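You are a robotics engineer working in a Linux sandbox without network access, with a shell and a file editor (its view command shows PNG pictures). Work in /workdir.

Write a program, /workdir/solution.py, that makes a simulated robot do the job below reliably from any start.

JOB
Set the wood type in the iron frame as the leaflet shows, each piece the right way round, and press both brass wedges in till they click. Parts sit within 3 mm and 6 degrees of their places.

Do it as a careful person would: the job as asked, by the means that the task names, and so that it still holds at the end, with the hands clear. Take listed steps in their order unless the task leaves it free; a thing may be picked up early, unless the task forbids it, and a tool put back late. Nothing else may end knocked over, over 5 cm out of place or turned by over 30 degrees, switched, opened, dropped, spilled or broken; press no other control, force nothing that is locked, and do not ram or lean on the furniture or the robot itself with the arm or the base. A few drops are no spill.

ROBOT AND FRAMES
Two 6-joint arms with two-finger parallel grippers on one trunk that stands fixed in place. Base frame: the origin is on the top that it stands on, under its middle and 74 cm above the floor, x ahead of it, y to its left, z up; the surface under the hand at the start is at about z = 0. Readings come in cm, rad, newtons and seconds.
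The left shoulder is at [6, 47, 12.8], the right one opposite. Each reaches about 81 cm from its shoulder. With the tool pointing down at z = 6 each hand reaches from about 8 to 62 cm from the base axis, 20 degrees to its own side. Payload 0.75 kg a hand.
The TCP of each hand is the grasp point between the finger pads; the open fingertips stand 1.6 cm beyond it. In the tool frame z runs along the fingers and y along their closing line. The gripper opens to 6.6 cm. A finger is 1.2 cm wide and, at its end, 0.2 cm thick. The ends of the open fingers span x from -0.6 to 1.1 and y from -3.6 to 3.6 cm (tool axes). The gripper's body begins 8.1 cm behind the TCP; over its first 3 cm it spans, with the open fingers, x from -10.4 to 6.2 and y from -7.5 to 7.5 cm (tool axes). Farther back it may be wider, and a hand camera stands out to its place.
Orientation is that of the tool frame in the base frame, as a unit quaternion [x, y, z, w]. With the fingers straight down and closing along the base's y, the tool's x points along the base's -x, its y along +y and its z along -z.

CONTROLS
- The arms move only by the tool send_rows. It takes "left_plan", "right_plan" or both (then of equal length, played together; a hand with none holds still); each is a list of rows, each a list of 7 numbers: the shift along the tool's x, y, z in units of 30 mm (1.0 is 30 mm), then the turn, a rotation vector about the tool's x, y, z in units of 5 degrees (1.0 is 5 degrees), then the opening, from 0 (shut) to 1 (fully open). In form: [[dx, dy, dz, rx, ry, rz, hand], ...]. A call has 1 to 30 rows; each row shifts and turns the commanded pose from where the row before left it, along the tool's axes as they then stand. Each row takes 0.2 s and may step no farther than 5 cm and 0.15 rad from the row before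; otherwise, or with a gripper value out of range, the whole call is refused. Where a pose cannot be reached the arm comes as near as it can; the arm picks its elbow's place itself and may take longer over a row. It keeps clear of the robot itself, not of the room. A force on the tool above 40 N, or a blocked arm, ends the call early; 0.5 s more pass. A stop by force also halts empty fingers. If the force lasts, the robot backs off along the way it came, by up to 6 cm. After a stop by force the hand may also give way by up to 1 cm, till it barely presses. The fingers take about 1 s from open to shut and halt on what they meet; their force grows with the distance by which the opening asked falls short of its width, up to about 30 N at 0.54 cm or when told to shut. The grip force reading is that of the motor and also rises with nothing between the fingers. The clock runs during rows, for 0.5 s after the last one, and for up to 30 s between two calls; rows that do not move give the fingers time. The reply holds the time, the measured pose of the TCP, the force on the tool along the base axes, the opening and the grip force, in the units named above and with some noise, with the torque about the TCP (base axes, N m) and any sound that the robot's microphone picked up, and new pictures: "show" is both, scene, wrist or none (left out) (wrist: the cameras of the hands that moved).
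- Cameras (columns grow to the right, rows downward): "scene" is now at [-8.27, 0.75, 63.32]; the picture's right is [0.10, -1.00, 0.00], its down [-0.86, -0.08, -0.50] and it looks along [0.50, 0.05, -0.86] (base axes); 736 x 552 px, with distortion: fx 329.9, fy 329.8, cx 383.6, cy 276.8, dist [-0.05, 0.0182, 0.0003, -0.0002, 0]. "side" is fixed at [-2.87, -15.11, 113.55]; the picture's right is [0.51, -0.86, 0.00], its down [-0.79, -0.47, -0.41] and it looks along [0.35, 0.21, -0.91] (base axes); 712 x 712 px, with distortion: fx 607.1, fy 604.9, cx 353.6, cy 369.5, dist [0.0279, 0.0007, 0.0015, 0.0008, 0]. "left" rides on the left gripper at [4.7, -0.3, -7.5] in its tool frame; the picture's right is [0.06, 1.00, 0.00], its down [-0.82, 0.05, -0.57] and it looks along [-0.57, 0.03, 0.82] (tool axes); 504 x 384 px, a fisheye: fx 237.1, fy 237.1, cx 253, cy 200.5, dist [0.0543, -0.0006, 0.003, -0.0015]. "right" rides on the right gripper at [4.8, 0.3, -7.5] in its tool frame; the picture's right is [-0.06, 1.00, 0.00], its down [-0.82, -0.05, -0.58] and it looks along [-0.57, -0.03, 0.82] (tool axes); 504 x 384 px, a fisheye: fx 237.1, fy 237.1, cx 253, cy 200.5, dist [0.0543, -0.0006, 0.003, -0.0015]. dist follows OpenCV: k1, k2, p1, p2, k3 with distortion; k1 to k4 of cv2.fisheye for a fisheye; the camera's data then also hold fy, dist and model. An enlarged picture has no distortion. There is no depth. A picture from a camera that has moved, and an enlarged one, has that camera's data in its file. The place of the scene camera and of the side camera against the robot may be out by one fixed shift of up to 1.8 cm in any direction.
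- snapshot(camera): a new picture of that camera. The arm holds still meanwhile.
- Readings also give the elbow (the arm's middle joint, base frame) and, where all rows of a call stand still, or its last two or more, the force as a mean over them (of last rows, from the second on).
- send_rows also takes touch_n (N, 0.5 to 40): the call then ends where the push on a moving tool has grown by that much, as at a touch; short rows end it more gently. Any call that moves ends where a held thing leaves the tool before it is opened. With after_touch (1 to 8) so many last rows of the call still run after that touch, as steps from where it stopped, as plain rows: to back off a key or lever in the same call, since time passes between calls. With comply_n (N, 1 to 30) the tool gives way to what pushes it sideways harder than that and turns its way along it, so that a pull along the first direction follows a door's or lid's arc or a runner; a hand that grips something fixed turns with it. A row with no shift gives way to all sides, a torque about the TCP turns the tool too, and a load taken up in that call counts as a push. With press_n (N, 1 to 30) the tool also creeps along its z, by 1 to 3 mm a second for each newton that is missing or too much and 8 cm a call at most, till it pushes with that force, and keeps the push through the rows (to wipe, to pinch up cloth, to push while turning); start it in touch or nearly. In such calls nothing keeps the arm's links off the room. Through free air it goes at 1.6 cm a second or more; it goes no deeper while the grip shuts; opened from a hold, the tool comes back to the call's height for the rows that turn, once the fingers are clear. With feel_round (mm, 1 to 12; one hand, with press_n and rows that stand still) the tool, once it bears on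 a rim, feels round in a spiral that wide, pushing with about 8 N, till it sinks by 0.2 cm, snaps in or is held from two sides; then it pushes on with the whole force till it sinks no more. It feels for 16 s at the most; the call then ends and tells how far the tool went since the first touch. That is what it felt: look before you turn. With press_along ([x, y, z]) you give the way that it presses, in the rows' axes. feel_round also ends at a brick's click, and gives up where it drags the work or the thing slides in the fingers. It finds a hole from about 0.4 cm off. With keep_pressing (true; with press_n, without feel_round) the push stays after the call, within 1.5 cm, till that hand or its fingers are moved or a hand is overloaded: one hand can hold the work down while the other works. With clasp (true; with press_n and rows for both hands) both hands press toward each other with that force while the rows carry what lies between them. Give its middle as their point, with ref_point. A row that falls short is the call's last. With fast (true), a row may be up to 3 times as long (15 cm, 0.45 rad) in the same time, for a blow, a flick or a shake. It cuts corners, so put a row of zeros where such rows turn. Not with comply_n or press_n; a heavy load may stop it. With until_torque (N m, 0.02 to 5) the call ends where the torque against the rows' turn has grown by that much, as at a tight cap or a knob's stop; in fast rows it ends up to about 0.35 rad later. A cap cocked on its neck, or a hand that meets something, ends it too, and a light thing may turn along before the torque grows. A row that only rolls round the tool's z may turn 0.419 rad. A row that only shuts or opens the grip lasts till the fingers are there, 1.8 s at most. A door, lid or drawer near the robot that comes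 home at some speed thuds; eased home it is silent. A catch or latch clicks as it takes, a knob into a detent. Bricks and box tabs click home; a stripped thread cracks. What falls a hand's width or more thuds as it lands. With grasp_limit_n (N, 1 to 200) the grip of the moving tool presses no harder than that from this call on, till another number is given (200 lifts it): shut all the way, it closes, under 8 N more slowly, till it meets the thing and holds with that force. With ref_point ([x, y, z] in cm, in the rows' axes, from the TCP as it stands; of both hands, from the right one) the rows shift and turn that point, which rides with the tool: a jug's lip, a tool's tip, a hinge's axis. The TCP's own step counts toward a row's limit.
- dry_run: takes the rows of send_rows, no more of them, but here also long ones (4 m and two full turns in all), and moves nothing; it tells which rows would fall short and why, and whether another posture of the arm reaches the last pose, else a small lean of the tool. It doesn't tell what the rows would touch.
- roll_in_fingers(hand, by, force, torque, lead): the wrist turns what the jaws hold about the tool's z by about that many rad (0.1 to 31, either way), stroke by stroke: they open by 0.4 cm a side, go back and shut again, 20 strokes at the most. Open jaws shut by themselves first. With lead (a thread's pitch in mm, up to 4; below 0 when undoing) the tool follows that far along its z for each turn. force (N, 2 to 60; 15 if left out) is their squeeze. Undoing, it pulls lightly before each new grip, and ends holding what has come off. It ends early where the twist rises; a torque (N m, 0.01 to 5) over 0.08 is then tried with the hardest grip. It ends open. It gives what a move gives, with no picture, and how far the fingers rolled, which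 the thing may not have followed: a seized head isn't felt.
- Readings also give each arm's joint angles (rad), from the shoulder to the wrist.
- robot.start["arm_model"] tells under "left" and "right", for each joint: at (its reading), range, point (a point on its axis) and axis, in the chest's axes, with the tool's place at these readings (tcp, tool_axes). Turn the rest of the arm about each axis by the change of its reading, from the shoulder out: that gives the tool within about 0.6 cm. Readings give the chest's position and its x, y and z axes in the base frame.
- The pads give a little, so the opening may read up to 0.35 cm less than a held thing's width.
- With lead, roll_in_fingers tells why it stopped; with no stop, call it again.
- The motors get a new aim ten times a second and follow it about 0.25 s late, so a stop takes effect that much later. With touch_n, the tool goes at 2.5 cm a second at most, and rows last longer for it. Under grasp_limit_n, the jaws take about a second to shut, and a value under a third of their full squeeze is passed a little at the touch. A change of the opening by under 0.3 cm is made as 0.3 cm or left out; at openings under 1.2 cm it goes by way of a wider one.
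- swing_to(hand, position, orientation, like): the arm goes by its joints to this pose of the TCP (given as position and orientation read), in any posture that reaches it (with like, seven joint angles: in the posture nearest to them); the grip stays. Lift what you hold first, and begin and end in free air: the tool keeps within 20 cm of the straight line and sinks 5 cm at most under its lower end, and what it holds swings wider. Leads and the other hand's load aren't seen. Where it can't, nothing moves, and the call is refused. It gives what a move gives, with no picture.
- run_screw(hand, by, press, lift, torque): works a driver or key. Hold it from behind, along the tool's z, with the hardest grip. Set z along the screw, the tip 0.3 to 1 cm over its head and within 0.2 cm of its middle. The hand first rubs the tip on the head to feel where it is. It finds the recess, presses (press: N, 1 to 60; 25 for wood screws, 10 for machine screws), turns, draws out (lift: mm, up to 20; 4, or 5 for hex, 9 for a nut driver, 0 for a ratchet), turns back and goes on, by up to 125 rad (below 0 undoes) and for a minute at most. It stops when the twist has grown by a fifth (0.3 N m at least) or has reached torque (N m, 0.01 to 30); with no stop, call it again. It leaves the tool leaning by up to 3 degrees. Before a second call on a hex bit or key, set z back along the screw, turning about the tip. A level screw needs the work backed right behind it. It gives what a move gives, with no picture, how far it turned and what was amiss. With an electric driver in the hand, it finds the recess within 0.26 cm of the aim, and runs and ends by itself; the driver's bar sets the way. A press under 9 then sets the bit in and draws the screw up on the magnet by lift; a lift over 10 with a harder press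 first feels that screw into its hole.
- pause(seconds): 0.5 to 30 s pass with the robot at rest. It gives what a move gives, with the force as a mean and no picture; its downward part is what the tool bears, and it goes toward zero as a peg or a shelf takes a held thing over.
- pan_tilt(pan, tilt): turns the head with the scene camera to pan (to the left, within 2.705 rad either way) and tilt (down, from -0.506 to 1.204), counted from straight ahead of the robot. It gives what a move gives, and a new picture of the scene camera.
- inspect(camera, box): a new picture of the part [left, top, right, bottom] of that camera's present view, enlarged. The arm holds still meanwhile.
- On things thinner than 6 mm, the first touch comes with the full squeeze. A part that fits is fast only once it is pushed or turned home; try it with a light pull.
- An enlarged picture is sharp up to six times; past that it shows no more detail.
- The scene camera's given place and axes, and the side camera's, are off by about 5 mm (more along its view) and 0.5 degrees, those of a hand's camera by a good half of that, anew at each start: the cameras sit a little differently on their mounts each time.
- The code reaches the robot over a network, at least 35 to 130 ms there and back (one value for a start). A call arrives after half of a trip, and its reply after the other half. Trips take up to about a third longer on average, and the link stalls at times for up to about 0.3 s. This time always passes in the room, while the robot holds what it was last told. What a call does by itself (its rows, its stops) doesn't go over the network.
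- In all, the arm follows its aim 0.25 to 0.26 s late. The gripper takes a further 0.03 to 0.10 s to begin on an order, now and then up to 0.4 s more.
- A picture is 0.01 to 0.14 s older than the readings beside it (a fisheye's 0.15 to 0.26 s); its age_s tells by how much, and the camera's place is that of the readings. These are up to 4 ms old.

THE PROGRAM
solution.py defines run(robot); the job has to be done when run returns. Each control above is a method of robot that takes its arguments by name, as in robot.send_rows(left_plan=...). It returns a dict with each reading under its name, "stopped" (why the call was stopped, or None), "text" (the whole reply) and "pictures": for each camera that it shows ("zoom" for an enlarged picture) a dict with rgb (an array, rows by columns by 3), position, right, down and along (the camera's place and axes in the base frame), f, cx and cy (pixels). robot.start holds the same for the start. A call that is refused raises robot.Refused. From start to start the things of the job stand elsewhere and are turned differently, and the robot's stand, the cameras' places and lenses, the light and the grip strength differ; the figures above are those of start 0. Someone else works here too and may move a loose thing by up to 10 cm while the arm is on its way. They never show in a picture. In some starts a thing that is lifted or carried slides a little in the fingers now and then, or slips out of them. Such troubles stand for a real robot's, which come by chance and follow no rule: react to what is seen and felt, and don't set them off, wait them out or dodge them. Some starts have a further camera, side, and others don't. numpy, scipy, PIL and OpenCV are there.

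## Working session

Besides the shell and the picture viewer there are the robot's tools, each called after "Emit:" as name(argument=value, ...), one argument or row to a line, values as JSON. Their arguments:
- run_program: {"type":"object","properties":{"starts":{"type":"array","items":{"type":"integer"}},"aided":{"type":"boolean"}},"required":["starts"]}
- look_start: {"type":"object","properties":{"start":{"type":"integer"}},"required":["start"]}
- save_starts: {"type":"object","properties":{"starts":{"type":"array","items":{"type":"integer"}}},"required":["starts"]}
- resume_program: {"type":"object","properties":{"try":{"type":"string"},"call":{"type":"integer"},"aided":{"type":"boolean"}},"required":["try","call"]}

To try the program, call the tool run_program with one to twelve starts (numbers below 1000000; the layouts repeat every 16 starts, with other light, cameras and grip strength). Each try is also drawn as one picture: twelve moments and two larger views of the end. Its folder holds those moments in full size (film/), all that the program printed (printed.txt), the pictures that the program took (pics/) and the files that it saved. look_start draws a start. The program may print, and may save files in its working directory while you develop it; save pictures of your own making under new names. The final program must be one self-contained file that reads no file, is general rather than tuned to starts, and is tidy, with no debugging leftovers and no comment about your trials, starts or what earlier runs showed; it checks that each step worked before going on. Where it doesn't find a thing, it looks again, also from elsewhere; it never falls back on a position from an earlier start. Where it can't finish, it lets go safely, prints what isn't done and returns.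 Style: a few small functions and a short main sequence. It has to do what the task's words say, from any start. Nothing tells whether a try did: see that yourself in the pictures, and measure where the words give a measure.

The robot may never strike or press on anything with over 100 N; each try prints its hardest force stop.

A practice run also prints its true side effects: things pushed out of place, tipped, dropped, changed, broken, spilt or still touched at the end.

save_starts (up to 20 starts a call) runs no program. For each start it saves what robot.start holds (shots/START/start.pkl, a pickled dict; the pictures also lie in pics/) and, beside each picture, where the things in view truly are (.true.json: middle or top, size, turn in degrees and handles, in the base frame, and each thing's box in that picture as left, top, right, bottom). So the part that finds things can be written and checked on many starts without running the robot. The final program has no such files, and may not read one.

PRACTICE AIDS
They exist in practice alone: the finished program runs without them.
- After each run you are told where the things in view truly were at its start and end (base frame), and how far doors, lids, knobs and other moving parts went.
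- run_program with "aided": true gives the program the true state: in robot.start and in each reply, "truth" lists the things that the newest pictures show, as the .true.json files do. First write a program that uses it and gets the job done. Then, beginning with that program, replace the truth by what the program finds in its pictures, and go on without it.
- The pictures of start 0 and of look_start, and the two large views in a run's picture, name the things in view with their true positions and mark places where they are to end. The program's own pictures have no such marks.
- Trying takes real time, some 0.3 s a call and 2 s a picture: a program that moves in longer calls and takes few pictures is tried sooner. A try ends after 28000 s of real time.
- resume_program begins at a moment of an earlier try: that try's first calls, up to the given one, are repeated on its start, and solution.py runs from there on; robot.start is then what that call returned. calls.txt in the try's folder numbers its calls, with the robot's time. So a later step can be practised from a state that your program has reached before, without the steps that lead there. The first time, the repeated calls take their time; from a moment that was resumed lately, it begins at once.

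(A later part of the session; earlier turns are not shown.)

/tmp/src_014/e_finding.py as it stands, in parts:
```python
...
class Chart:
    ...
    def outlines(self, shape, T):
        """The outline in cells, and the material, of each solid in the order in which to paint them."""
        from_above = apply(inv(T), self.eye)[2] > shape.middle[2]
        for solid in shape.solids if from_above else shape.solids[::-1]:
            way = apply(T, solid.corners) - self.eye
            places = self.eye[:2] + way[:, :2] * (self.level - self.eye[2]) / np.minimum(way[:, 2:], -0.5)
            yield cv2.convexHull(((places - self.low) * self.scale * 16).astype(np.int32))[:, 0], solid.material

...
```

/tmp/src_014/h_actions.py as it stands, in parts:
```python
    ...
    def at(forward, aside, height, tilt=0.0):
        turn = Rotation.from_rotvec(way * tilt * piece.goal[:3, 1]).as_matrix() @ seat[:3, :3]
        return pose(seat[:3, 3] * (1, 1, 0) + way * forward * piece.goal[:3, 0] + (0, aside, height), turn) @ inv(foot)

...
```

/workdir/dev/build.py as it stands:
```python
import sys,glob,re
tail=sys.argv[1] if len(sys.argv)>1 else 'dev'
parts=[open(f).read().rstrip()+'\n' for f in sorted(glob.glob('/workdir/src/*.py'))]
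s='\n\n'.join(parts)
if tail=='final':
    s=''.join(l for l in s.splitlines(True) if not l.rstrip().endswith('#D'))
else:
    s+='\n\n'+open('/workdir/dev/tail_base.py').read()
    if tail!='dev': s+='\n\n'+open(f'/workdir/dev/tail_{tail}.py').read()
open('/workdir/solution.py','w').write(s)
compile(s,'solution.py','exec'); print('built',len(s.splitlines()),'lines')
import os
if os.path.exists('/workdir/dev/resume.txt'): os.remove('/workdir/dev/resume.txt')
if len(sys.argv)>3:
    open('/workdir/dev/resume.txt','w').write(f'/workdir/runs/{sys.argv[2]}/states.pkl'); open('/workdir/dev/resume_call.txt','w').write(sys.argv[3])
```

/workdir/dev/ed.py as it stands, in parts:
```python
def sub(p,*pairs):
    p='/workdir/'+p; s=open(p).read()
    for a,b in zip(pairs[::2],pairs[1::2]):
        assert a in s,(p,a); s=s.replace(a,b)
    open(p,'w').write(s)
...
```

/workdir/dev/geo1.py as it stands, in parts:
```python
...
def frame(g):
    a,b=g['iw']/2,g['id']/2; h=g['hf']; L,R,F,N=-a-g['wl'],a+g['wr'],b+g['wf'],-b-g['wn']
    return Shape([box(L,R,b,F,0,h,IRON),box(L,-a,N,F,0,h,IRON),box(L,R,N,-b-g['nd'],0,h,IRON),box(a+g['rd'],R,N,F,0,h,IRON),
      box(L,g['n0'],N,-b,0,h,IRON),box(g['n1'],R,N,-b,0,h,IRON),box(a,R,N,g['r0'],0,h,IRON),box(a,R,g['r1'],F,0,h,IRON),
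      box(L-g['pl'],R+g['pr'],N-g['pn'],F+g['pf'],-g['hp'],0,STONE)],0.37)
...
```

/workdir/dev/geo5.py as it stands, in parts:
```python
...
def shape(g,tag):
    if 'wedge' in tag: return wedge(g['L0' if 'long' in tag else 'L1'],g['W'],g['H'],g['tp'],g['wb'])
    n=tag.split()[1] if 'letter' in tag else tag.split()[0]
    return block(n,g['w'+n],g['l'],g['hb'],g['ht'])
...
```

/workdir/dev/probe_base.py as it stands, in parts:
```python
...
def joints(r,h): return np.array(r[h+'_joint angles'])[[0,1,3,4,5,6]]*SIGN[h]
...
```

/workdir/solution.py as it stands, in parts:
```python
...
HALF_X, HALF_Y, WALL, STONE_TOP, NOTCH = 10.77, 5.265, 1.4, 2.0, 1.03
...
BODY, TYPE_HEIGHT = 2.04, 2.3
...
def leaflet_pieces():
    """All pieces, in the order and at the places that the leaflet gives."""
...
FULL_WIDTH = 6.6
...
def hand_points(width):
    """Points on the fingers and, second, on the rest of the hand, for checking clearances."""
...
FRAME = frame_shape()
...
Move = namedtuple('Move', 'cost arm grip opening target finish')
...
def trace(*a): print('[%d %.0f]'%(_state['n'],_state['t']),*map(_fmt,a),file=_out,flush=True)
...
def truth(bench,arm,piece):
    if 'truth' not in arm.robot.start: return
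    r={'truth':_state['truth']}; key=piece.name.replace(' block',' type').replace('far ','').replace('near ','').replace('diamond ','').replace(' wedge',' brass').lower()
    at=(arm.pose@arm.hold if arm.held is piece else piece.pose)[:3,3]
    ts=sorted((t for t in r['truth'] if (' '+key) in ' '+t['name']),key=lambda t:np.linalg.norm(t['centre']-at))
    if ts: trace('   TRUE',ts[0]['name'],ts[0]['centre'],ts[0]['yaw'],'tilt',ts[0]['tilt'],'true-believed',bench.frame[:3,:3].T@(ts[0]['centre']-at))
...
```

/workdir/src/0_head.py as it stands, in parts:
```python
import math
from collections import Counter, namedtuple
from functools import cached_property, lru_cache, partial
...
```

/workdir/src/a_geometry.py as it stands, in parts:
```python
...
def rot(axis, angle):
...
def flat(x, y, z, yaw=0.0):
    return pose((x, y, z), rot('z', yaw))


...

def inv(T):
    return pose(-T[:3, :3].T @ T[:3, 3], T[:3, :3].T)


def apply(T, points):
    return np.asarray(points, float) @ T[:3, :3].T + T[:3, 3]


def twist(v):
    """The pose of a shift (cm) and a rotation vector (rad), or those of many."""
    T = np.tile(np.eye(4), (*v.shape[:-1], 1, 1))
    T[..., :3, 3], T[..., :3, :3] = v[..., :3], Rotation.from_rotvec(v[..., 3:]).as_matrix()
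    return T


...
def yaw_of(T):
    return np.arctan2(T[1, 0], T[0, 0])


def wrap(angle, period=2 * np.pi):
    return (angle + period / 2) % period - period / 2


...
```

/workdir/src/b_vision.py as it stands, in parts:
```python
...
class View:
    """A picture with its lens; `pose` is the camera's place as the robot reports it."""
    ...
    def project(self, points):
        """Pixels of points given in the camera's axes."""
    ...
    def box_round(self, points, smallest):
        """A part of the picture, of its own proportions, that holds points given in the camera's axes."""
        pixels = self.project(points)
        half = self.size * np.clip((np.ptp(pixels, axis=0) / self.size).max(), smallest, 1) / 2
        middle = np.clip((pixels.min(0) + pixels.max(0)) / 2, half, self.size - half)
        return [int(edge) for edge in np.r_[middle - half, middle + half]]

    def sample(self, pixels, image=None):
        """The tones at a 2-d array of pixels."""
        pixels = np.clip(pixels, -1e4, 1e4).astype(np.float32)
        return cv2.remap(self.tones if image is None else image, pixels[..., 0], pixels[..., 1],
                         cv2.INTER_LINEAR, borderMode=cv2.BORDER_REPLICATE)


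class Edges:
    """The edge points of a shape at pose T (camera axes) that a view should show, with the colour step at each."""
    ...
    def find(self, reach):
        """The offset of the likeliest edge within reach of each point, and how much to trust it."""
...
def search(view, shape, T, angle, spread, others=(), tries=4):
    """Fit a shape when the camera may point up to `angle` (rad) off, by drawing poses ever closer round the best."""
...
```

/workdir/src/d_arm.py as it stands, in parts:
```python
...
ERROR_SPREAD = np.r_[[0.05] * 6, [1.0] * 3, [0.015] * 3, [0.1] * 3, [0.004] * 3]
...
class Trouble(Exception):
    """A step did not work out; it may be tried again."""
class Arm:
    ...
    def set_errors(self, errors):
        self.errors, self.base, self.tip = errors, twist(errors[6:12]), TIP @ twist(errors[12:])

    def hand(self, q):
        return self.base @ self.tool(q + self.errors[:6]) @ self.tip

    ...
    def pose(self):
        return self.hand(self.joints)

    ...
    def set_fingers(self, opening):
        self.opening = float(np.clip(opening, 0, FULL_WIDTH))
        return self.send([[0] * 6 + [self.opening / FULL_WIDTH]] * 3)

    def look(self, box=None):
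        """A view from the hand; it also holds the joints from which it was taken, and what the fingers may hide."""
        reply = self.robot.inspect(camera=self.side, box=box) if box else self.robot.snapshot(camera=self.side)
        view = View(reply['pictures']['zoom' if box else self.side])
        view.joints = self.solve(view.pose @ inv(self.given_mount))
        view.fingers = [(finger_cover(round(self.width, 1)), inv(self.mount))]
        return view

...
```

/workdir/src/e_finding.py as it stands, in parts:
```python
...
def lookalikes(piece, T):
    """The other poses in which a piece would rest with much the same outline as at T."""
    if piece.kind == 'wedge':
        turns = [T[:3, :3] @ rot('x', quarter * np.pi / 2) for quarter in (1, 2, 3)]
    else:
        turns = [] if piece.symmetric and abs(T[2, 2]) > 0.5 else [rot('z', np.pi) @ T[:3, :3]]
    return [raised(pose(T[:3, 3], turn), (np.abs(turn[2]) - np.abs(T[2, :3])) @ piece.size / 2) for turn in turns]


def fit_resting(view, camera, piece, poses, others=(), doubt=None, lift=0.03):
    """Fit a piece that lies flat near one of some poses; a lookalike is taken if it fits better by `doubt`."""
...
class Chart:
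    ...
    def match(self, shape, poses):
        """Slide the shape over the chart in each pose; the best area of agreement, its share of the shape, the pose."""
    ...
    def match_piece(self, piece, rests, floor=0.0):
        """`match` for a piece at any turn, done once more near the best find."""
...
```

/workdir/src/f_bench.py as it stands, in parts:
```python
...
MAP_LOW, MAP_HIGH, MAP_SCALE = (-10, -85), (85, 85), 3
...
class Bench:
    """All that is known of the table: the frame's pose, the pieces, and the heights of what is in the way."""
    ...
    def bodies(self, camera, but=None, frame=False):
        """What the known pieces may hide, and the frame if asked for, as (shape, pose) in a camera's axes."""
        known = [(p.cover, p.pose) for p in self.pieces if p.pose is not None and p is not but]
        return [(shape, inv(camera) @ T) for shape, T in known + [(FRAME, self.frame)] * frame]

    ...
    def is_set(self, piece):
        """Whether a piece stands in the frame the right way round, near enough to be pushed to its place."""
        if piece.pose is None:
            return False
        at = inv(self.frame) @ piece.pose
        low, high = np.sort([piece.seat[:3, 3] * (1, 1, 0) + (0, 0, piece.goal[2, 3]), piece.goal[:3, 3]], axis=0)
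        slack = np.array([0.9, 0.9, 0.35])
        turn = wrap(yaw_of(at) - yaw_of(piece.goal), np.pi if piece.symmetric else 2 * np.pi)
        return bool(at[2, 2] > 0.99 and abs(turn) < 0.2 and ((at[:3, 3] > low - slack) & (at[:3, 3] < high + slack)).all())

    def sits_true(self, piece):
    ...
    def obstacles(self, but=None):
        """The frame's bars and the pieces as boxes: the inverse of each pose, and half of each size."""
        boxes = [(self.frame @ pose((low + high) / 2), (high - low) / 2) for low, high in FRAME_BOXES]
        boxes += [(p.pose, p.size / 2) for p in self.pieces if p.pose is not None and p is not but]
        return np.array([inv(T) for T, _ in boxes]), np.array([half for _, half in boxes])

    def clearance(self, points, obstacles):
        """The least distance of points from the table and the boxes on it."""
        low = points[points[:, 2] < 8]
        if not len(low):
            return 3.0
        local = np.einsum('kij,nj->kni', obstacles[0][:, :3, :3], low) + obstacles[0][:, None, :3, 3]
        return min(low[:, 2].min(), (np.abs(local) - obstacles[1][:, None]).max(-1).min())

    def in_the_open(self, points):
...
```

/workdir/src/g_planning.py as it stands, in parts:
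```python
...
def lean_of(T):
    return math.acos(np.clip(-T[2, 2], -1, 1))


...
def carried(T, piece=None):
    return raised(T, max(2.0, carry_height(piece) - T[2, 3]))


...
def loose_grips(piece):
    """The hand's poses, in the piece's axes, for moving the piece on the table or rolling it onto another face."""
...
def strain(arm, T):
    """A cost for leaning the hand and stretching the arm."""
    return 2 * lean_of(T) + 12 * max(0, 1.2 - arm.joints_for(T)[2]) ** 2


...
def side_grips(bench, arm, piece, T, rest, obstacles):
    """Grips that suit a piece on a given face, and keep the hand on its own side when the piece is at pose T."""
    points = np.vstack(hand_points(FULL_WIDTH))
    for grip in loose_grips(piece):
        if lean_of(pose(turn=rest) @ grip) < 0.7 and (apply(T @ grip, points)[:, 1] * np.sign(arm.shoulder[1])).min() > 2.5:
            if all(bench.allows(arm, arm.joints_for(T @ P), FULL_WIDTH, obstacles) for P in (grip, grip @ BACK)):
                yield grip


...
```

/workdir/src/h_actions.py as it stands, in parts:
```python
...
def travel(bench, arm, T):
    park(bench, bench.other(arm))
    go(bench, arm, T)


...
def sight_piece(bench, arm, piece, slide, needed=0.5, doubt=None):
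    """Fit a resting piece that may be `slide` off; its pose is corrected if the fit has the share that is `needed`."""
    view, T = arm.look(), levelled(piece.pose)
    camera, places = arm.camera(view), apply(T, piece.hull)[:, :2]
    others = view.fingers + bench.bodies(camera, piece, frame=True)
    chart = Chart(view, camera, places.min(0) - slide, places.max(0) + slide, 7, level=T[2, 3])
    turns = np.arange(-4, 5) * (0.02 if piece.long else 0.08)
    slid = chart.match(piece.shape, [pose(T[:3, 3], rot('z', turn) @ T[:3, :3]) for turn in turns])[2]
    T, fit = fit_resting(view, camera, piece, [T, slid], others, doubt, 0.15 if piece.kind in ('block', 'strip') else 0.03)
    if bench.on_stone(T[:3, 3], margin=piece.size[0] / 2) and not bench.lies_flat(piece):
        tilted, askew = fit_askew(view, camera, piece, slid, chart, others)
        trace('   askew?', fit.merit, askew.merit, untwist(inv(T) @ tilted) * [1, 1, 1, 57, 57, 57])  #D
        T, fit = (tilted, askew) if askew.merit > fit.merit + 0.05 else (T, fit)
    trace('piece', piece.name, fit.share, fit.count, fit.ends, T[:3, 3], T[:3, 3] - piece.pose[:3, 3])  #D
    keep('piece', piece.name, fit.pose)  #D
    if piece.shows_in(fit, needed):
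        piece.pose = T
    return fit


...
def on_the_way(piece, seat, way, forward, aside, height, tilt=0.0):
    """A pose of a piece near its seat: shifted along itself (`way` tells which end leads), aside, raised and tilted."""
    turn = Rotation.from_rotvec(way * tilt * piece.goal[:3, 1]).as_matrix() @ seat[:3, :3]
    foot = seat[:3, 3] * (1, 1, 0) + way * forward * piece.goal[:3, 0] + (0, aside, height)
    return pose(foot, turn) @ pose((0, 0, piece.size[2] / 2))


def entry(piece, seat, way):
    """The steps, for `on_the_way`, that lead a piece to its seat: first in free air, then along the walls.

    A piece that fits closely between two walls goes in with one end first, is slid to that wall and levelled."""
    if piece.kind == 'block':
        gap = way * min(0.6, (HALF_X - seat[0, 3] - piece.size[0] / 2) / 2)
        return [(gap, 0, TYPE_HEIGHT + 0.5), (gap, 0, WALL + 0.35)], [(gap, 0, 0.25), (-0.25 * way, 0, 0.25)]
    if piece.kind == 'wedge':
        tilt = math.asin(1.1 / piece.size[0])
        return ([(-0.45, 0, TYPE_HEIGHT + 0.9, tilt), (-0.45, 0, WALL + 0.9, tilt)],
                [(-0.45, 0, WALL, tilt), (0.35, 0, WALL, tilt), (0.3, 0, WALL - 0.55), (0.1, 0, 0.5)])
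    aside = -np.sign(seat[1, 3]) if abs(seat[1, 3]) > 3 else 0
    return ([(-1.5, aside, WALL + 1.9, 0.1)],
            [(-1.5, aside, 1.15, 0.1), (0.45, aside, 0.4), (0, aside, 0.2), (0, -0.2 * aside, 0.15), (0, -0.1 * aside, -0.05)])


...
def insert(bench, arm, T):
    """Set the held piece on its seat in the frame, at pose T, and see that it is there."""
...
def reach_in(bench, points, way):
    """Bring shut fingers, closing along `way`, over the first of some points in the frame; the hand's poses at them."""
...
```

```bash
cd /workdir
python dev/build.py final && awk 'length>120{print NR": "length": "$0}' solution.py | cut -c1-175; python -m pyflakes solution.py 2>&1 | head
```

```text
built 1809 lines
263: 121:         pixels = self.view.project(np.einsum('kij,nj->kni', poses[:, :3, :3], self.points[pick]) + poses[:, None, :3, 3])
671: 122:         self.set_errors(least_squares(misfit, self.errors, loss='soft_l1', f_scale=2, x_scale=ERROR_SPREAD, max_nfev=8).x)
801: 125:             outlines.append((cv2.convexHull(((places - self.low) * self.scale * 16).astype(np.int32))[:, 0], solid.material))
830: 127:             total = sum(cv2.matchTemplate(np.ascontiguousarray(gains[..., m]), (picture == m).astype(np.float32), cv2.TM_CCORR)
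846: 123:         return self.match(piece.shape, [pose(T[:3, 3], rot('z', a * step) @ T[:3, :3]) for a in np.linspace(-0.5, 0.5, 5)])
914: 123:         return bool(at[2, 2] > 0.99 and abs(turn) < 0.2 and ((at[:3, 3] > low - slack) & (at[:3, 3] < high + slack)).all())
917: 121:         """Whether a piece is within 3 mm and 6 degrees of its place; a stick, hardly seen, is held by its neighbours."""
930: 124:         fit = search(view, FRAME, inv(view.pose) @ frame, 0.03, [1.5, 1.5, 1.5, 0.015, 0.015, 0.03], self.bodies(view.pose))
954: 122:             return cv2.morphologyEx(cells.astype(np.uint8), cv2.MORPH_OPEN, np.ones((int(size * MAP_SCALE) | 1,) * 2)) > 0
1017: 121:                 finds = [(*chart.match_piece(p, [r for table in rests for r in table[p.kind]], floor), p) for p in group]
1115: 122:     for side, lean, x in product((1, -1), np.radians([0, 11, -11, 22, -22, 33, -33]), (0, 3, -3) if piece.long else (0,)):
1171: 124:         if lean_of(pose(turn=rest) @ grip) < 0.7 and (apply(T @ grip, points)[:, 1] * np.sign(arm.shoulder[1])).min() > 2.5:
1379: 129:     view = arm.look(View(arm.robot.start['pictures'][arm.side]).box_round(apply(expected, shape.corners) * (1.15, 1.15, 1), 0.3))
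1381: 125:     poses = [pose(shift) @ expected for shift in product(np.arange(-1, 1.01, 0.1), np.arange(-1, 1.01, 0.1), (-0.5, 0, 0.5))]
1436: 123:     T, fit = fit_resting(view, camera, piece, [T, slid], others, doubt, 0.15 if piece.kind in ('block', 'strip') else 0.03)
1465: 126:         slips = [inv(arm.mount) @ pose((x, 0, z), rot('y', turn)) @ arm.first_hold for (x, z), turn in product(shifts, turns)]
1592: 127:             [(-1.5, aside, 1.15, 0.1), (0.45, aside, 0.4), (0, aside, 0.2), (0, -0.2 * aside, 0.15), (0, -0.1 * aside, -0.05)])
1596: 121:     """Slide the held piece on from pose T, 1.5 cm short of a wall, till it stops; that tells how it sits in the hand."""
1609: 129:     free, touching = ([bench.frame @ on_the_way(piece, seat, way, *step) for step in steps] for steps in entry(piece, seat, way))
1650: 122:             choices.append((strain(arm, hands[0]) + 0.3 * arm.parked + 0.05 * abs(joints[0][5] - arm.aim[5]), arm, hands))
1672: 122:     arm, (above, first, last, back) = reach_in(bench, [(*start[:2], TYPE_HEIGHT + 0.3), start, end, end - 0.5 * way], way)
python3.13: No module named pyflakes
```

```bash
cd /workdir/dev && cat > /tmp/e1.py <<'EOF'
import sys; sys.path.insert(0,'/workdir/dev')
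from ed import *
sub('src/0_head.py','import math\n','''"""Set the wood type in the iron frame as the leaflet shows, and press both brass wedges in till they click.

The head finds the frame and the pieces; each hand then learns its own errors from views of the frame. A piece is
looked at before it is taken, in the hand, and in its place. After any trouble the hands are emptied, everything is
looked for again, and the leaflet's steps are taken up where they stand. Lengths are in cm and angles in rad.
"""
import math
''')
sub('src/b_vision.py','''        pixels = self.view.project(np.einsum('kij,nj->kni', poses[:, :3, :3], self.points[pick]) + poses[:, None, :3, 3])
''','''        pixels = self.view.project(apply_all(poses, self.points[pick]))
''')
sub('src/a_geometry.py','''def twist(v):''','''def apply_all(poses, points):
    return np.einsum('kij,nj->kni', poses[:, :3, :3], points) + poses[:, None, :3, 3]


def twist(v):''')
sub('src/f_bench.py','''        local = np.einsum('kij,nj->kni', obstacles[0][:, :3, :3], low) + obstacles[0][:, None, :3, 3]
        return min(low[:, 2].min(), (np.abs(local) - obstacles[1][:, None]).max(-1).min())
''','''        inverses, halves = obstacles
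        return min(low[:, 2].min(), (np.abs(apply_all(inverses, low)) - halves[:, None]).max(-1).min())
''','''        low, high = np.sort([piece.seat[:3, 3] * (1, 1, 0) + (0, 0, piece.goal[2, 3]), piece.goal[:3, 3]], axis=0)
        slack = np.array([0.9, 0.9, 0.35])
        turn = wrap(yaw_of(at) - yaw_of(piece.goal), np.pi if piece.symmetric else 2 * np.pi)
        return bool(at[2, 2] > 0.99 and abs(turn) < 0.2 and ((at[:3, 3] > low - slack) & (at[:3, 3] < high + slack)).all())
''','''        low, high = np.sort([piece.seat[:2, 3], piece.goal[:2, 3]], axis=0)
        near = ((at[:2, 3] > low - 0.9) & (at[:2, 3] < high + 0.9)).all() and abs(at[2, 3] - piece.goal[2, 3]) < 0.35
        turn = wrap(yaw_of(at) - yaw_of(piece.goal), np.pi if piece.symmetric else 2 * np.pi)
        return bool(near and at[2, 2] > 0.99 and abs(turn) < 0.2)
''','''        """Whether a piece is within 3 mm and 6 degrees of its place; a stick, hardly seen, is held by its neighbours."""''',
'''        """Whether a piece is within 3 mm and 6 degrees of its place; a stick is held there by its neighbours."""''',
'''        fit = search(view, FRAME, inv(view.pose) @ frame, 0.03, [1.5, 1.5, 1.5, 0.015, 0.015, 0.03], self.bodies(view.pose))
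''','''        spread = [1.5, 1.5, 1.5, 0.015, 0.015, 0.03]
        fit = search(view, FRAME, inv(view.pose) @ frame, 0.03, spread, self.bodies(view.pose))
''','''            return cv2.morphologyEx(cells.astype(np.uint8), cv2.MORPH_OPEN, np.ones((int(size * MAP_SCALE) | 1,) * 2)) > 0
''','''            square = np.ones((int(size * MAP_SCALE) | 1,) * 2)
            return cv2.morphologyEx(cells.astype(np.uint8), cv2.MORPH_OPEN, square) > 0
''','''                finds = [(*chart.match_piece(p, [r for table in rests for r in table[p.kind]], floor), p) for p in group]
                finds.sort(key=lambda find: -find[0])
''','''                finds = [(*chart.match_piece(p, sum((table[p.kind] for table in rests), []), floor), p) for p in group]
                finds.sort(key=lambda find: (-find[0], abs((inv(self.frame) @ find[2] - find[3].goal)[1, 3])))
''')
sub('src/d_arm.py','''        self.set_errors(least_squares(misfit, self.errors, loss='soft_l1', f_scale=2, x_scale=ERROR_SPREAD, max_nfev=8).x)
''','''        best = least_squares(misfit, self.errors, loss='soft_l1', f_scale=2, x_scale=ERROR_SPREAD, max_nfev=8)
        self.set_errors(best.x)
''')
sub('src/e_finding.py','''            outlines.append((cv2.convexHull(((places - self.low) * self.scale * 16).astype(np.int32))[:, 0], solid.material))
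''','''            sixteenths = ((places - self.low) * self.scale * 16).astype(np.int32)
            outlines.append((cv2.convexHull(sixteenths)[:, 0], solid.material))
''','''            total = sum(cv2.matchTemplate(np.ascontiguousarray(gains[..., m]), (picture == m).astype(np.float32), cv2.TM_CCORR)
''','''            total = sum(cv2.matchTemplate(gains[..., m].copy(), (picture == m).astype(np.float32), cv2.TM_CCORR)
''','''        return self.match(piece.shape, [pose(T[:3, 3], rot('z', a * step) @ T[:3, :3]) for a in np.linspace(-0.5, 0.5, 5)])
''','''        return self.match(piece.shape, [swivelled(T, part * step) for part in np.linspace(-0.5, 0.5, 5)])
''')
sub('src/a_geometry.py','''def inv(T):''','''def swivelled(T, yaw):
    return pose(T[:3, 3], rot('z', yaw) @ T[:3, :3])


def inv(T):''')
sub('src/g_planning.py','''    for side, lean, x in product((1, -1), np.radians([0, 11, -11, 22, -22, 33, -33]), (0, 3, -3) if piece.long else (0,)):
''','''    places = (0, 3, -3) if piece.long else (0,)
    for side, lean, x in product((1, -1), np.radians([0, 11, -11, 22, -22, 33, -33]), places):
''','''    points = np.vstack(hand_points(FULL_WIDTH))
    for grip in loose_grips(piece):
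        if lean_of(pose(turn=rest) @ grip) < 0.7 and (apply(T @ grip, points)[:, 1] * np.sign(arm.shoulder[1])).min() > 2.5:
''','''    points, side = np.vstack(hand_points(FULL_WIDTH)), np.sign(arm.shoulder[1])
    for grip in loose_grips(piece):
        if lean_of(pose(turn=rest) @ grip) < 0.7 and (side * apply(T @ grip, points)[:, 1]).min() > 2.5:
''')
sub('src/h_actions.py','''    view = arm.look(View(arm.robot.start['pictures'][arm.side]).box_round(apply(expected, shape.corners) * (1.15, 1.15, 1), 0.3))
    view.fingers = []
    poses = [pose(shift) @ expected for shift in product(np.arange(-1, 1.01, 0.1), np.arange(-1, 1.01, 0.1), (-0.5, 0, 0.5))]
''','''    lens, steps = View(arm.robot.start['pictures'][arm.side]), np.linspace(-1, 1, 21)
    view = arm.look(lens.box_round(apply(expected, shape.corners) * (1.15, 1.15, 1), 0.3))
    view.fingers = []
    poses = [pose(shift) @ expected for shift in product(steps, steps, (-0.5, 0, 0.5))]
''','''    slid = chart.match(piece.shape, [pose(T[:3, 3], rot('z', turn) @ T[:3, :3]) for turn in turns])[2]
    T, fit = fit_resting(view, camera, piece, [T, slid], others, doubt, 0.15 if piece.kind in ('block', 'strip') else 0.03)
''','''    slid = chart.match(piece.shape, [swivelled(T, turn) for turn in turns])[2]
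    lift = 0.15 if piece.kind in ('block', 'strip') else 0.03
    T, fit = fit_resting(view, camera, piece, [T, slid], others, doubt, lift)
''','''        slips = [inv(arm.mount) @ pose((x, 0, z), rot('y', turn)) @ arm.first_hold for (x, z), turn in product(shifts, turns)]
        scores = Edges(view, shape, gripped, others).scores(np.array(slips), 3)
''','''        slips = np.array([pose((x, 0, z), rot('y', turn)) for (x, z), turn in product(shifts, turns)])
        slips = inv(arm.mount) @ slips @ arm.first_hold
        scores = Edges(view, shape, gripped, others).scores(slips, 3)
''','''    return ([(-1.5, aside, WALL + 1.9, 0.1)],
            [(-1.5, aside, 1.15, 0.1), (0.45, aside, 0.4), (0, aside, 0.2), (0, -0.2 * aside, 0.15), (0, -0.1 * aside, -0.05)])
''','''    return [(-1.5, aside, WALL + 1.9, 0.1)], [(-1.5, aside, 1.15, 0.1), (0.45, aside, 0.4), (0, aside, 0.2),
                                              (0, -0.2 * aside, 0.15), (0, -0.1 * aside, -0.05)]
''','''    """Slide the held piece on from pose T, 1.5 cm short of a wall, till it stops; that tells how it sits in the hand."""''',
'''    """Slide the held piece on from pose T, 1.5 cm short of a wall, till it stops; that tells how it is held."""''',
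'''    free, touching = ([bench.frame @ on_the_way(piece, seat, way, *step) for step in steps] for steps in entry(piece, seat, way))
''','''    free, touching = ([bench.frame @ on_the_way(piece, seat, way, *step) for step in steps]
                      for steps in entry(piece, seat, way))
''','''            choices.append((strain(arm, hands[0]) + 0.3 * arm.parked + 0.05 * abs(joints[0][5] - arm.aim[5]), arm, hands))
''','''            cost = strain(arm, hands[0]) + 0.3 * arm.parked + 0.05 * abs(joints[0][5] - arm.aim[5])
            choices.append((cost, arm, hands))
''','''    arm, (above, first, last, back) = reach_in(bench, [(*start[:2], TYPE_HEIGHT + 0.3), start, end, end - 0.5 * way], way)
''','''    points = [(*start[:2], TYPE_HEIGHT + 0.3), start, end, end - 0.5 * way]
    arm, (above, first, last, back) = reach_in(bench, points, way)
''')
sub('src/e_finding.py','''[rot('z', np.pi) @ T[:3, :3]]''','''[swivelled(T, np.pi)[:3, :3]]''')
EOF
python /tmp/e1.py; cd ..; python dev/build.py final && awk 'length>120{print NR": "length": "$0}' solution.py | cut -c1-175
cat > dev/tail_p5.py <<'EOF'
# drop some pieces on purpose over or beside the frame, and hide one from the head
import random
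_job=_main
def _main(robot):
    global try_entry
    rng=random.Random(int(robot.start['left_position'][0]*100)+1); names=[p.name for p in leaflet_pieces()]
    todo={rng.choice(names[:3]),*rng.sample(names[3:11],2),rng.choice(names[11:])}; real=try_entry; hidden=rng.choice(names[3:])
    def try_entry(bench,arm,seat,way):
        piece=arm.held
        if piece.name in todo:
            todo.discard(piece.name)
            T=bench.frame@flat(rng.uniform(-4,4),rng.uniform(-4,4),0)@seat@flat(0,0,0,rng.uniform(-.3,.3))
            travel(bench,arm,carried(T@inv(arm.hold),piece)); arm.set_fingers(FULL_WIDTH); arm.set_fingers(0); trace('DROP',piece.name); truth(bench,arm,piece)
            raise Trouble('DROPPED '+piece.name)
        return real(bench,arm,seat,way)
    survey=Bench.survey; once=[1]
    def blind(bench):
        survey(bench)
        if once:
            once.pop(); p=next(p for p in bench.pieces if p.name==hidden); trace('HIDDEN',hidden,p.pose[:3,3]); p.pose=None
    Bench.survey=blind
    _job(robot)
EOF
python dev/build.py p5
```

```text
built 1834 lines
built 1959 lines
```

Emit:
run_program(
  starts=[0,1,5,6],
  aided=true,
)

```text
start 0: the program ran to its end; ended at 416 s after 194 calls; force stops 0; side effects: none; picture: runs/023_start0/film.png
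truly, at the start (base frame, cm): star type block middle [16.2, 28.3, 1.2], turned -61.0 degrees; letter s type block middle [43.1, 44.9, 1.2], turned 151.0 degrees; letter k type block middle [15.9, 22.1, 1.2], turned 122.0 degrees; letter n type block middle [31.8, 52.8, 1.2], turned -43.0 degrees; letter a type block middle [26.3, 47.2, 1.2], turned 87.0 degrees; letter h type block middle [30.9, 26.8, 1.2], turned 162.0 degrees; letter t type block middle [42.9, 32.6, 1.2], turned 56.0 degrees; heart type block middle [18.0, 14.2, 1.2], turned -5.0 degrees; diamond border strip middle [25.1, -12.3, 1.2], turned -8.0 degrees; spacing stick middle [35.3, -32.7, 0.7], turned -157.0 degrees; spacing stick middle [35.8, -22.5, 0.7], turned -2.0 degrees; long brass wedge middle [31.8, -44.2, 0.9], turned -135.0 degrees; short brass wedge middle [44.9, -46.5, 0.9], turned -168.0 degrees; type layout card middle [64.9, 26.4, 10.7], turned -98.0 degrees; leaflet middle [63.8, -16.6, 13.3], turned -88.0 degrees
truly, at the end (base frame, cm): star type block middle [16.2, 28.3, 1.2], turned -61.0 degrees; letter s type block middle [43.1, 44.9, 1.2], turned 151.0 degrees; letter k type block middle [15.9, 22.1, 1.2], turned 122.0 degrees; letter n type block middle [31.8, 52.8, 1.2], turned -43.0 degrees; letter a type block middle [26.3, 47.2, 1.2], turned 87.0 degrees; letter h type block middle [30.9, 26.8, 1.2], turned 162.0 degrees; letter t type block middle [42.9, 32.6, 1.2], turned 56.0 degrees; heart type block middle [18.0, 14.2, 1.2], turned -5.0 degrees; diamond border strip middle [52.5, 6.1, 0.6], turned -97.0 degrees; spacing stick middle [35.3, -32.7, 0.7], turned -157.0 degrees; spacing stick middle [35.8, -22.5, 0.7], turned -2.0 degrees; long brass wedge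 middle [31.8, -44.2, 0.9], turned -135.0 degrees; short brass wedge middle [44.9, -46.5, 0.9], turned -168.0 degrees
Looking again, because DROPPED diamond strip.
Looking again, because no hand can get at the diamond strip.
Looking again, because no hand can get at the diamond strip.
Looking again, because no hand can get at the diamond strip.
Looking again, because no hand can get at the diamond strip.
Not done: the diamond strip is not in its place.
Not done: the far stick is not in its place.
Not done: the near stick is not in its place.
Not done: the star block is not in its place.
Not done: the S block is not in its place.
Not done: the K block is not in its place.
Not done: the N block is not in its place.
Not done: the A block is not in its place.
Not done: the H block is not in its place.
Not done: the T block is not in its place.
Not done: the heart block is not in its place.
Not done: the long wedge is not in its place.
Not done: the short wedge is not in its place.

start 1: the program ran to its end; ended at 1106 s after 495 calls; force stops 0; side effects: none; picture: runs/023_start1/film.png
truly, at the start (base frame, cm): star type block middle [9.0, 0.5, 1.2], turned 55.0 degrees; letter s type block middle [26.4, 29.6, 1.2], turned -109.0 degrees; letter k type block middle [29.0, 13.5, 1.2], turned -26.0 degrees; letter n type block middle [20.8, 20.5, 1.2], turned -155.0 degrees; letter a type block middle [42.4, 18.4, 1.2], turned 113.0 degrees; letter h type block middle [39.5, 12.1, 1.2], turned -68.0 degrees; letter t type block middle [34.4, 24.2, 1.2], turned -18.0 degrees; heart type block middle [31.0, 35.6, 1.2], turned -136.0 degrees; diamond border strip middle [9.9, -24.7, 1.2], turned 160.0 degrees; spacing stick middle [34.9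, -39.8, 0.7], turned 2.0 degrees; spacing stick middle [34.1, -47.1, 0.7], turned 162.0 degrees; long brass wedge middle [26.7, -63.0, 0.9], turned -98.0 degrees; short brass wedge middle [28.9, -56.1, 0.9], turned -171.0 degrees; type layout card middle [56.8, 18.1, 10.7], turned -93.0 degrees; leaflet middle [58.8, -30.1, 13.3], turned -95.0 degrees
truly, at the end (base frame, cm): star type block middle [29.5, -0.5, 3.2], turned -90.0 degrees; letter s type block middle [29.5, -2.9, 3.2], turned -90.0 degrees; letter k type block middle [29.6, -5.5, 3.2], turned -90.0 degrees; letter n type block middle [29.8, -8.2, 3.2], turned -90.0 degrees; letter a type block middle [29.7, -11.1, 3.2], turned -90.0 degrees; letter h type block middle [29.6, -14.0, 3.2], turned -91.0 degrees; letter t type block middle [28.6, -17.0, 4.0], turned -113.0 degrees; heart type block middle [31.0, 35.6, 1.2], turned -136.0 degrees; diamond border strip middle [34.9, -10.0, 3.2], turned 90.0 degrees; spacing stick middle [26.1, -10.0, 2.7], turned 90.0 degrees; spacing stick middle [33.3, -10.0, 2.7], turned -90.0 degrees; long brass wedge middle [26.7, -63.0, 0.9], turned -98.0 degrees; short brass wedge middle [28.9, -56.1, 0.9], turned -171.0 degrees; leaflet middle [58.8, -30.1, 13.3], turned -95.0 degrees
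Looking again, because DROPPED near stick.
Looking again, because DROPPED T block.
Looking again, because the T block is not where it was.
Looking again, because the T block is not where it was.
Looking again, because the T block is not where it was.
Looking again, because the T block is not where it was.
Not done: the star block is not in its place.
Not done: the S block is not in its place.
Not done: the K block is not in its place.
Not done: the N block is not in its place.
Not done: the A block is not in its place.
Not done: the H block is not in its place.
Not done: the T block is not in its place.
Not done: the heart block is not in its place.
Not done: the long wedge is not in its place.
Not done: the short wedge is not in its place.

start 5: the program ran to its end; ended at 847 s after 388 calls; force stops 0; side effects: none; picture: runs/023_start5/film.png
truly, at the start (base frame, cm): star type block middle [30.4, 51.4, 1.2], turned 11.0 degrees; letter s type block middle [42.5, 21.4, 1.2], turned 95.0 degrees; letter k type block middle [11.1, -4.9, 1.2], turned 170.0 degrees; letter n type block middle [46.9, 47.4, 1.2], turned 147.0 degrees; letter a type block middle [35.9, 46.1, 1.2], turned -174.0 degrees; letter h type block middle [24.7, 28.0, 1.2], turned 139.0 degrees; letter t type block middle [29.9, 35.7, 1.2], turned 12.0 degrees; heart type block middle [11.5, 12.6, 1.2], turned 73.0 degrees; diamond border strip middle [32.2, -18.4, 1.2], turned 174.0 degrees; spacing stick middle [21.5, -24.0, 0.7], turned 174.0 degrees; spacing stick middle [26.9, -36.1, 0.7], turned 2.0 degrees; long brass wedge middle [10.2, -30.6, 0.9], turned 83.0 degrees; short brass wedge middle [42.0, -49.1, 0.9], turned 38.0 degrees; leaflet middle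 [58.7, -19.4, 13.3], turned -85.0 degrees; type layout card middle [58.1, 22.6, 10.7], turned -84.0 degrees
truly, at the end (base frame, cm): star type block middle [30.4, 51.4, 1.2], turned 11.0 degrees; letter s type block middle [42.5, 21.4, 1.2], turned 95.0 degrees; letter k type block middle [11.1, -4.9, 1.2], turned 170.0 degrees; letter n type block middle [46.9, 47.4, 1.2], turned 147.0 degrees; letter a type block middle [35.9, 46.1, 1.2], turned -174.0 degrees; letter h type block middle [24.7, 28.0, 1.2], turned 139.0 degrees; letter t type block middle [29.9, 35.7, 1.2], turned 12.0 degrees; heart type block middle [11.5, 12.6, 1.2], turned 73.0 degrees; diamond border strip middle [34.7, 0.0, 3.2], turned 90.0 degrees; spacing stick middle [22.9, 20.8, 0.7], turned 1.0 degrees; spacing stick middle [29.7, -5.4, 3.6], turned -85.0 degrees; long brass wedge middle [10.2, -30.6, 0.9], turned 83.0 degrees; short brass wedge middle [42.0, -49.1, 0.9], turned 38.0 degrees
Looking again, because DROPPED far stick.
Looking again, because the far stick did not meet the wall of the frame.
Looking again, because the far stick did not meet the wall of the frame.
Looking again, because the far stick did not meet the wall of the frame.
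Looking again, because the far stick did not meet the wall of the frame.
Not done: the far stick is not in its place.
Not done: the near stick is not in its place.
Not done: the star block is not in its place.
Not done: the S block is not in its place.
Not done: the K block is not in its place.
Not done: the N block is not in its place.
Not done: the A block is not in its place.
Not done: the H block is not in its place.
Not done: the T block is not in its place.
Not done: the heart block is not in its place.
Not done: the long wedge is not in its place.
Not done: the short wedge is not in its place.

start 6: the program ran to its end; ended at 1665 s after 847 calls; force stops 0; side effects: none; picture: runs/023_start6/film.png
truly, at the start (base frame, cm): star type block middle [22.8, 20.4, 1.2], turned 3.0 degrees; letter s type block middle [38.4, 39.7, 1.2], turned -99.0 degrees; letter k type block middle [31.9, 49.5, 1.2], turned -15.0 degrees; letter n type block middle [27.1, 35.9, 1.2], turned 74.0 degrees; letter a type block middle [47.8, 21.7, 1.2], turned 113.0 degrees; letter h type block middle [10.5, 3.6, 1.2], turned -81.0 degrees; letter t type block middle [29.4, 24.4, 1.2], turned -47.0 degrees; heart type block middle [43.2, 8.6, 1.2], turned 148.0 degrees; diamond border strip middle [27.4, -21.7, 1.2], turned 5.0 degrees; spacing stick middle [32.3, -27.0, 0.7], turned -5.0 degrees; spacing stick middle [34.0, -51.0, 0.7], turned -11.0 degrees; long brass wedge middle [23.1, -34.0, 0.9], turned 112.0 degrees; short brass wedge middle [34.6, -40.4, 0.9], turned -153.0 degrees; type layout card middle [62.2, 19.2, 10.7], turned -86.0 degrees; leaflet middle [58.6, -25.7, 13.3], turned -83.0 degrees
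truly, at the end (base frame, cm): star type block middle [29.5, 9.5, 3.2], turned 90.0 degrees; letter s type block middle [29.5, 7.1, 3.2], turned -90.0 degrees; letter k type block middle [29.6, 4.5, 3.2], turned -90.0 degrees; letter n type block middle [29.4, 1.7, 3.2], turned 90.0 degrees; letter a type block middle [29.6, -1.3, 3.2], turned -91.0 degrees; letter h type block middle [29.8, -9.9, 3.9], turned -33.0 degrees; letter t type block middle [29.4, 24.4, 1.2], turned -47.0 degrees; heart type block middle [14.6, 0.7, 1.2], turned -179.0 degrees; diamond border strip middle [35.0, -0.1, 3.2], turned 90.0 degrees; spacing stick middle [26.1, -0.1, 2.7], turned 90.0 degrees; spacing stick middle [33.3, 0.0, 2.7], turned -90.0 degrees; long brass wedge middle [23.1, -34.0, 0.9], turned 112.0 degrees; short brass wedge middle [34.6, -40.4, 0.9], turned -153.0 degrees; leaflet middle [58.6, -25.7, 13.3], turned -83.0 degrees
Looking again, because the far stick is not where it was.
Looking again, because DROPPED far stick.
Looking again, because the fingers missed the far stick.
Looking again, because DROPPED star block.
Looking again, because the left hand met something on its way down.
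Looking again, because the star block is not where it was.
Looking again, because the star block cannot be made out in the hand.
Looking again, because the star block cannot be made out in the hand.
Looking again, because the star block was not seen in its place.
Looking again, because DROPPED H block.
Looking again, because the H block has been moved too often.
Looking again, because the H block has been moved too often.
Looking again, because the H block has been moved too often.
Looking again, because the H block has been moved too often.
Not done: the star block is not in its place.
Not done: the S block is not in its place.
Not done: the K block is not in its place.
Not done: the N block is not in its place.
Not done: the A block is not in its place.
Not done: the H block is not in its place.
Not done: the T block is not in its place.
Not done: the heart block is not in its place.
Not done: the long wedge is not in its place.
Not done: the short wedge is not in its place.
```

```bash
cd /workdir && f() { grep -v -e match -e route -e settle -e "  check " -e merits -e "] frame" -e touch -e "] scene" -e "] check" runs/023_start$1/trace.txt | cut -c1-140; }; f 0 | sed -n '5,30p'; echo; f 1 | grep -A22 "DROP T"; echo; f 5 | grep -A45 "DROP far" | grep -v -e TRUE -e "wall?"; grep -h HIDDEN runs/023*/trace.txt
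```

```text
[66 164] errors [-0.85 -0.15 -0.28  0.14  1.38  1.96] [0.34 1.58 0.26] [0.28 0.46 0.23]
[87 213] MOVE diamond strip right final 1.57 2.85 33.00 33.00
[90 221] piece diamond strip 0.71 514 0.90 [ 25.76 -11.01   1.09] [ 0.13  0.15 -0.05]
[95 232] piece diamond strip 0.74 579 1.00 [ 25.76 -10.95   1.17] [-0.    0.06  0.08]
[97 236] gripped diamond strip 1.08 1.25 [-0.01 -0.01  0.11  0.12 -0.25 -0.45]
[102 250] DROP diamond strip
[102 250]    TRUE diamond border strip [52.5, 6.1, 0.6] -97.00 tilt 90 true-believed [-0.82  7.58 -7.84]
[102 250] TROUBLE DROPPED diamond strip
[128 281] TROUBLE no hand can get at the diamond strip
[150 326] TROUBLE no hand can get at the diamond strip
[172 371] TROUBLE no hand can get at the diamond strip
[194 416] TROUBLE no hand can get at the diamond strip
[194 416] cpu 216.21

[428 916] DROP T block
[428 916]    TRUE letter t type block [28.6, -17.0, 4.0] -113.00 tilt 146 true-believed [-2.24 -4.78 -3.03]
[428 916] TROUBLE DROPPED T block
[442 945] MOVE T block right final 0.67 5.80 0.00 0.00
[446 963]    askew? 0.16 0.31 [ -0.65  -0.67   0.35  27.78  -2.81 -17.35]
[446 963] piece T block 0.31 51 0.60 [ 29.42 -17.98   4.1 ] [-1.64  0.83  0.35]
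[446 963] TROUBLE the T block is not where it was
[458 993] MOVE T block right [ 14.   -12.     1.15] 2.23 3.00 0.00 0.00
[462 1010] piece T block 0.29 56 0.00 [ 30.02 -19.77   3.12] [-0.64 -1.08 -0.03]
[462 1010] TROUBLE the T block is not where it was
[474 1037] MOVE T block right [ 14.   -12.     1.15] 4.56 3.00 19.00 19.00
[478 1054] piece T block 0.25 43 0.41 [ 30.14 -18.81   3.17] [-0.05 -0.31  0.02]
[478 1054] TROUBLE the T block is not where it was
[490 1083] MOVE T block right [ 14.   -12.     1.15] 4.23 3.00 0.00 0.00
[493 1095] piece T block 0.14 29 0.26 [ 30.75 -18.61   3.13] [ 0.08  0.08 -0.02]
[493 1095] TROUBLE the T block is not where it was
[495 1106] cpu 78.43

[136 326] DROP far stick
[136 326] TROUBLE DROPPED far stick
[154 346] MOVE far stick right final 1.68 3.70 11.00 11.00
[157 362] piece far stick 0.66 236 0.50 [ 22.62 -24.93   0.69] [0.08 0.04 0.  ]
[159 366] piece far stick 0.72 238 1.00 [ 22.38 -24.82   0.69] [-0.25  0.12 -0.  ]
[161 370] gripped far stick 2.00 2.10 [ 0.07  0.04 -0.04 -0.14 -0.11 -0.25]
[165 381] held far stick 0.91 177 [-0.    0.01  0.07  0.    0.25  0.28]
[167 383]    slip? 0.63 123 0.56 120
[167 383] held far stick 0.63 123 [-0.02 -0.    0.3  -0.02  1.8   0.07]
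[178 398] TROUBLE the far stick did not meet the wall of the frame
[184 422]    slip? 0.50 144 1.00 277
[184 422] held far stick 1.00 277 [ 0.12  0.05  0.18 -0.05 13.26 -0.14]
[209 464] MOVE far stick right final 2.19 3.70 11.00 11.00
[212 480] piece far stick 0.77 274 0.50 [ 23.4  -20.24   0.69] [0.16 0.01 0.  ]
[216 486] piece far stick 0.68 222 1.00 [ 22.95 -20.18   0.69] [-0.45  0.05 -0.  ]
[220 492] gripped far stick 2.00 2.10 [ 0.1   0.05 -0.17  0.33  0.44 -0.07]
[224 503] held far stick 0.93 181 [ 0.   -0.01 -0.01 -0.01  0.17  0.27]
[229 508] held far stick 0.75 141 [ 0.01  0.    0.16  0.02 -2.15  0.07]
[241 524] TROUBLE the far stick did not meet the wall of the frame
[247 546]    slip? 0.45 130 0.53 153
[247 546] held far stick 0.45 130 [ 0.    0.04 -0.18 -0.02 -1.07  0.72]
[269 576] MOVE far stick right final 2.65 3.70 11.00 11.00
[273 597] piece far stick 0.70 148 0.00 [ 14.55 -16.57   0.7 ] [ 0.81 -0.69 -0.  ]
[278 604] piece far stick 0.86 190 0.00 [ 14.94 -16.98   0.7 ] [ 0.39 -0.41 -0.  ]
[280 608] gripped far stick 2.00 2.10 [ 0.   -0.07 -0.06  0.02  0.08 -0.31]
[283 617] held far stick 0.77 98 [ 0.   -0.04 -0.03  0.03 -0.21  0.27]
[286 621] held far stick 0.71 121 [-0.01 -0.03 -0.2   0.02 -0.36  0.12]
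[22 20] HIDDEN S block [44.04 45.89  1.15]
[25 29] HIDDEN T block [34.87 23.16  1.15]
[22 22] HIDDEN heart block [12.82 11.78  1.15]
[22 19] HIDDEN A block [46.87 21.02  1.15]
```

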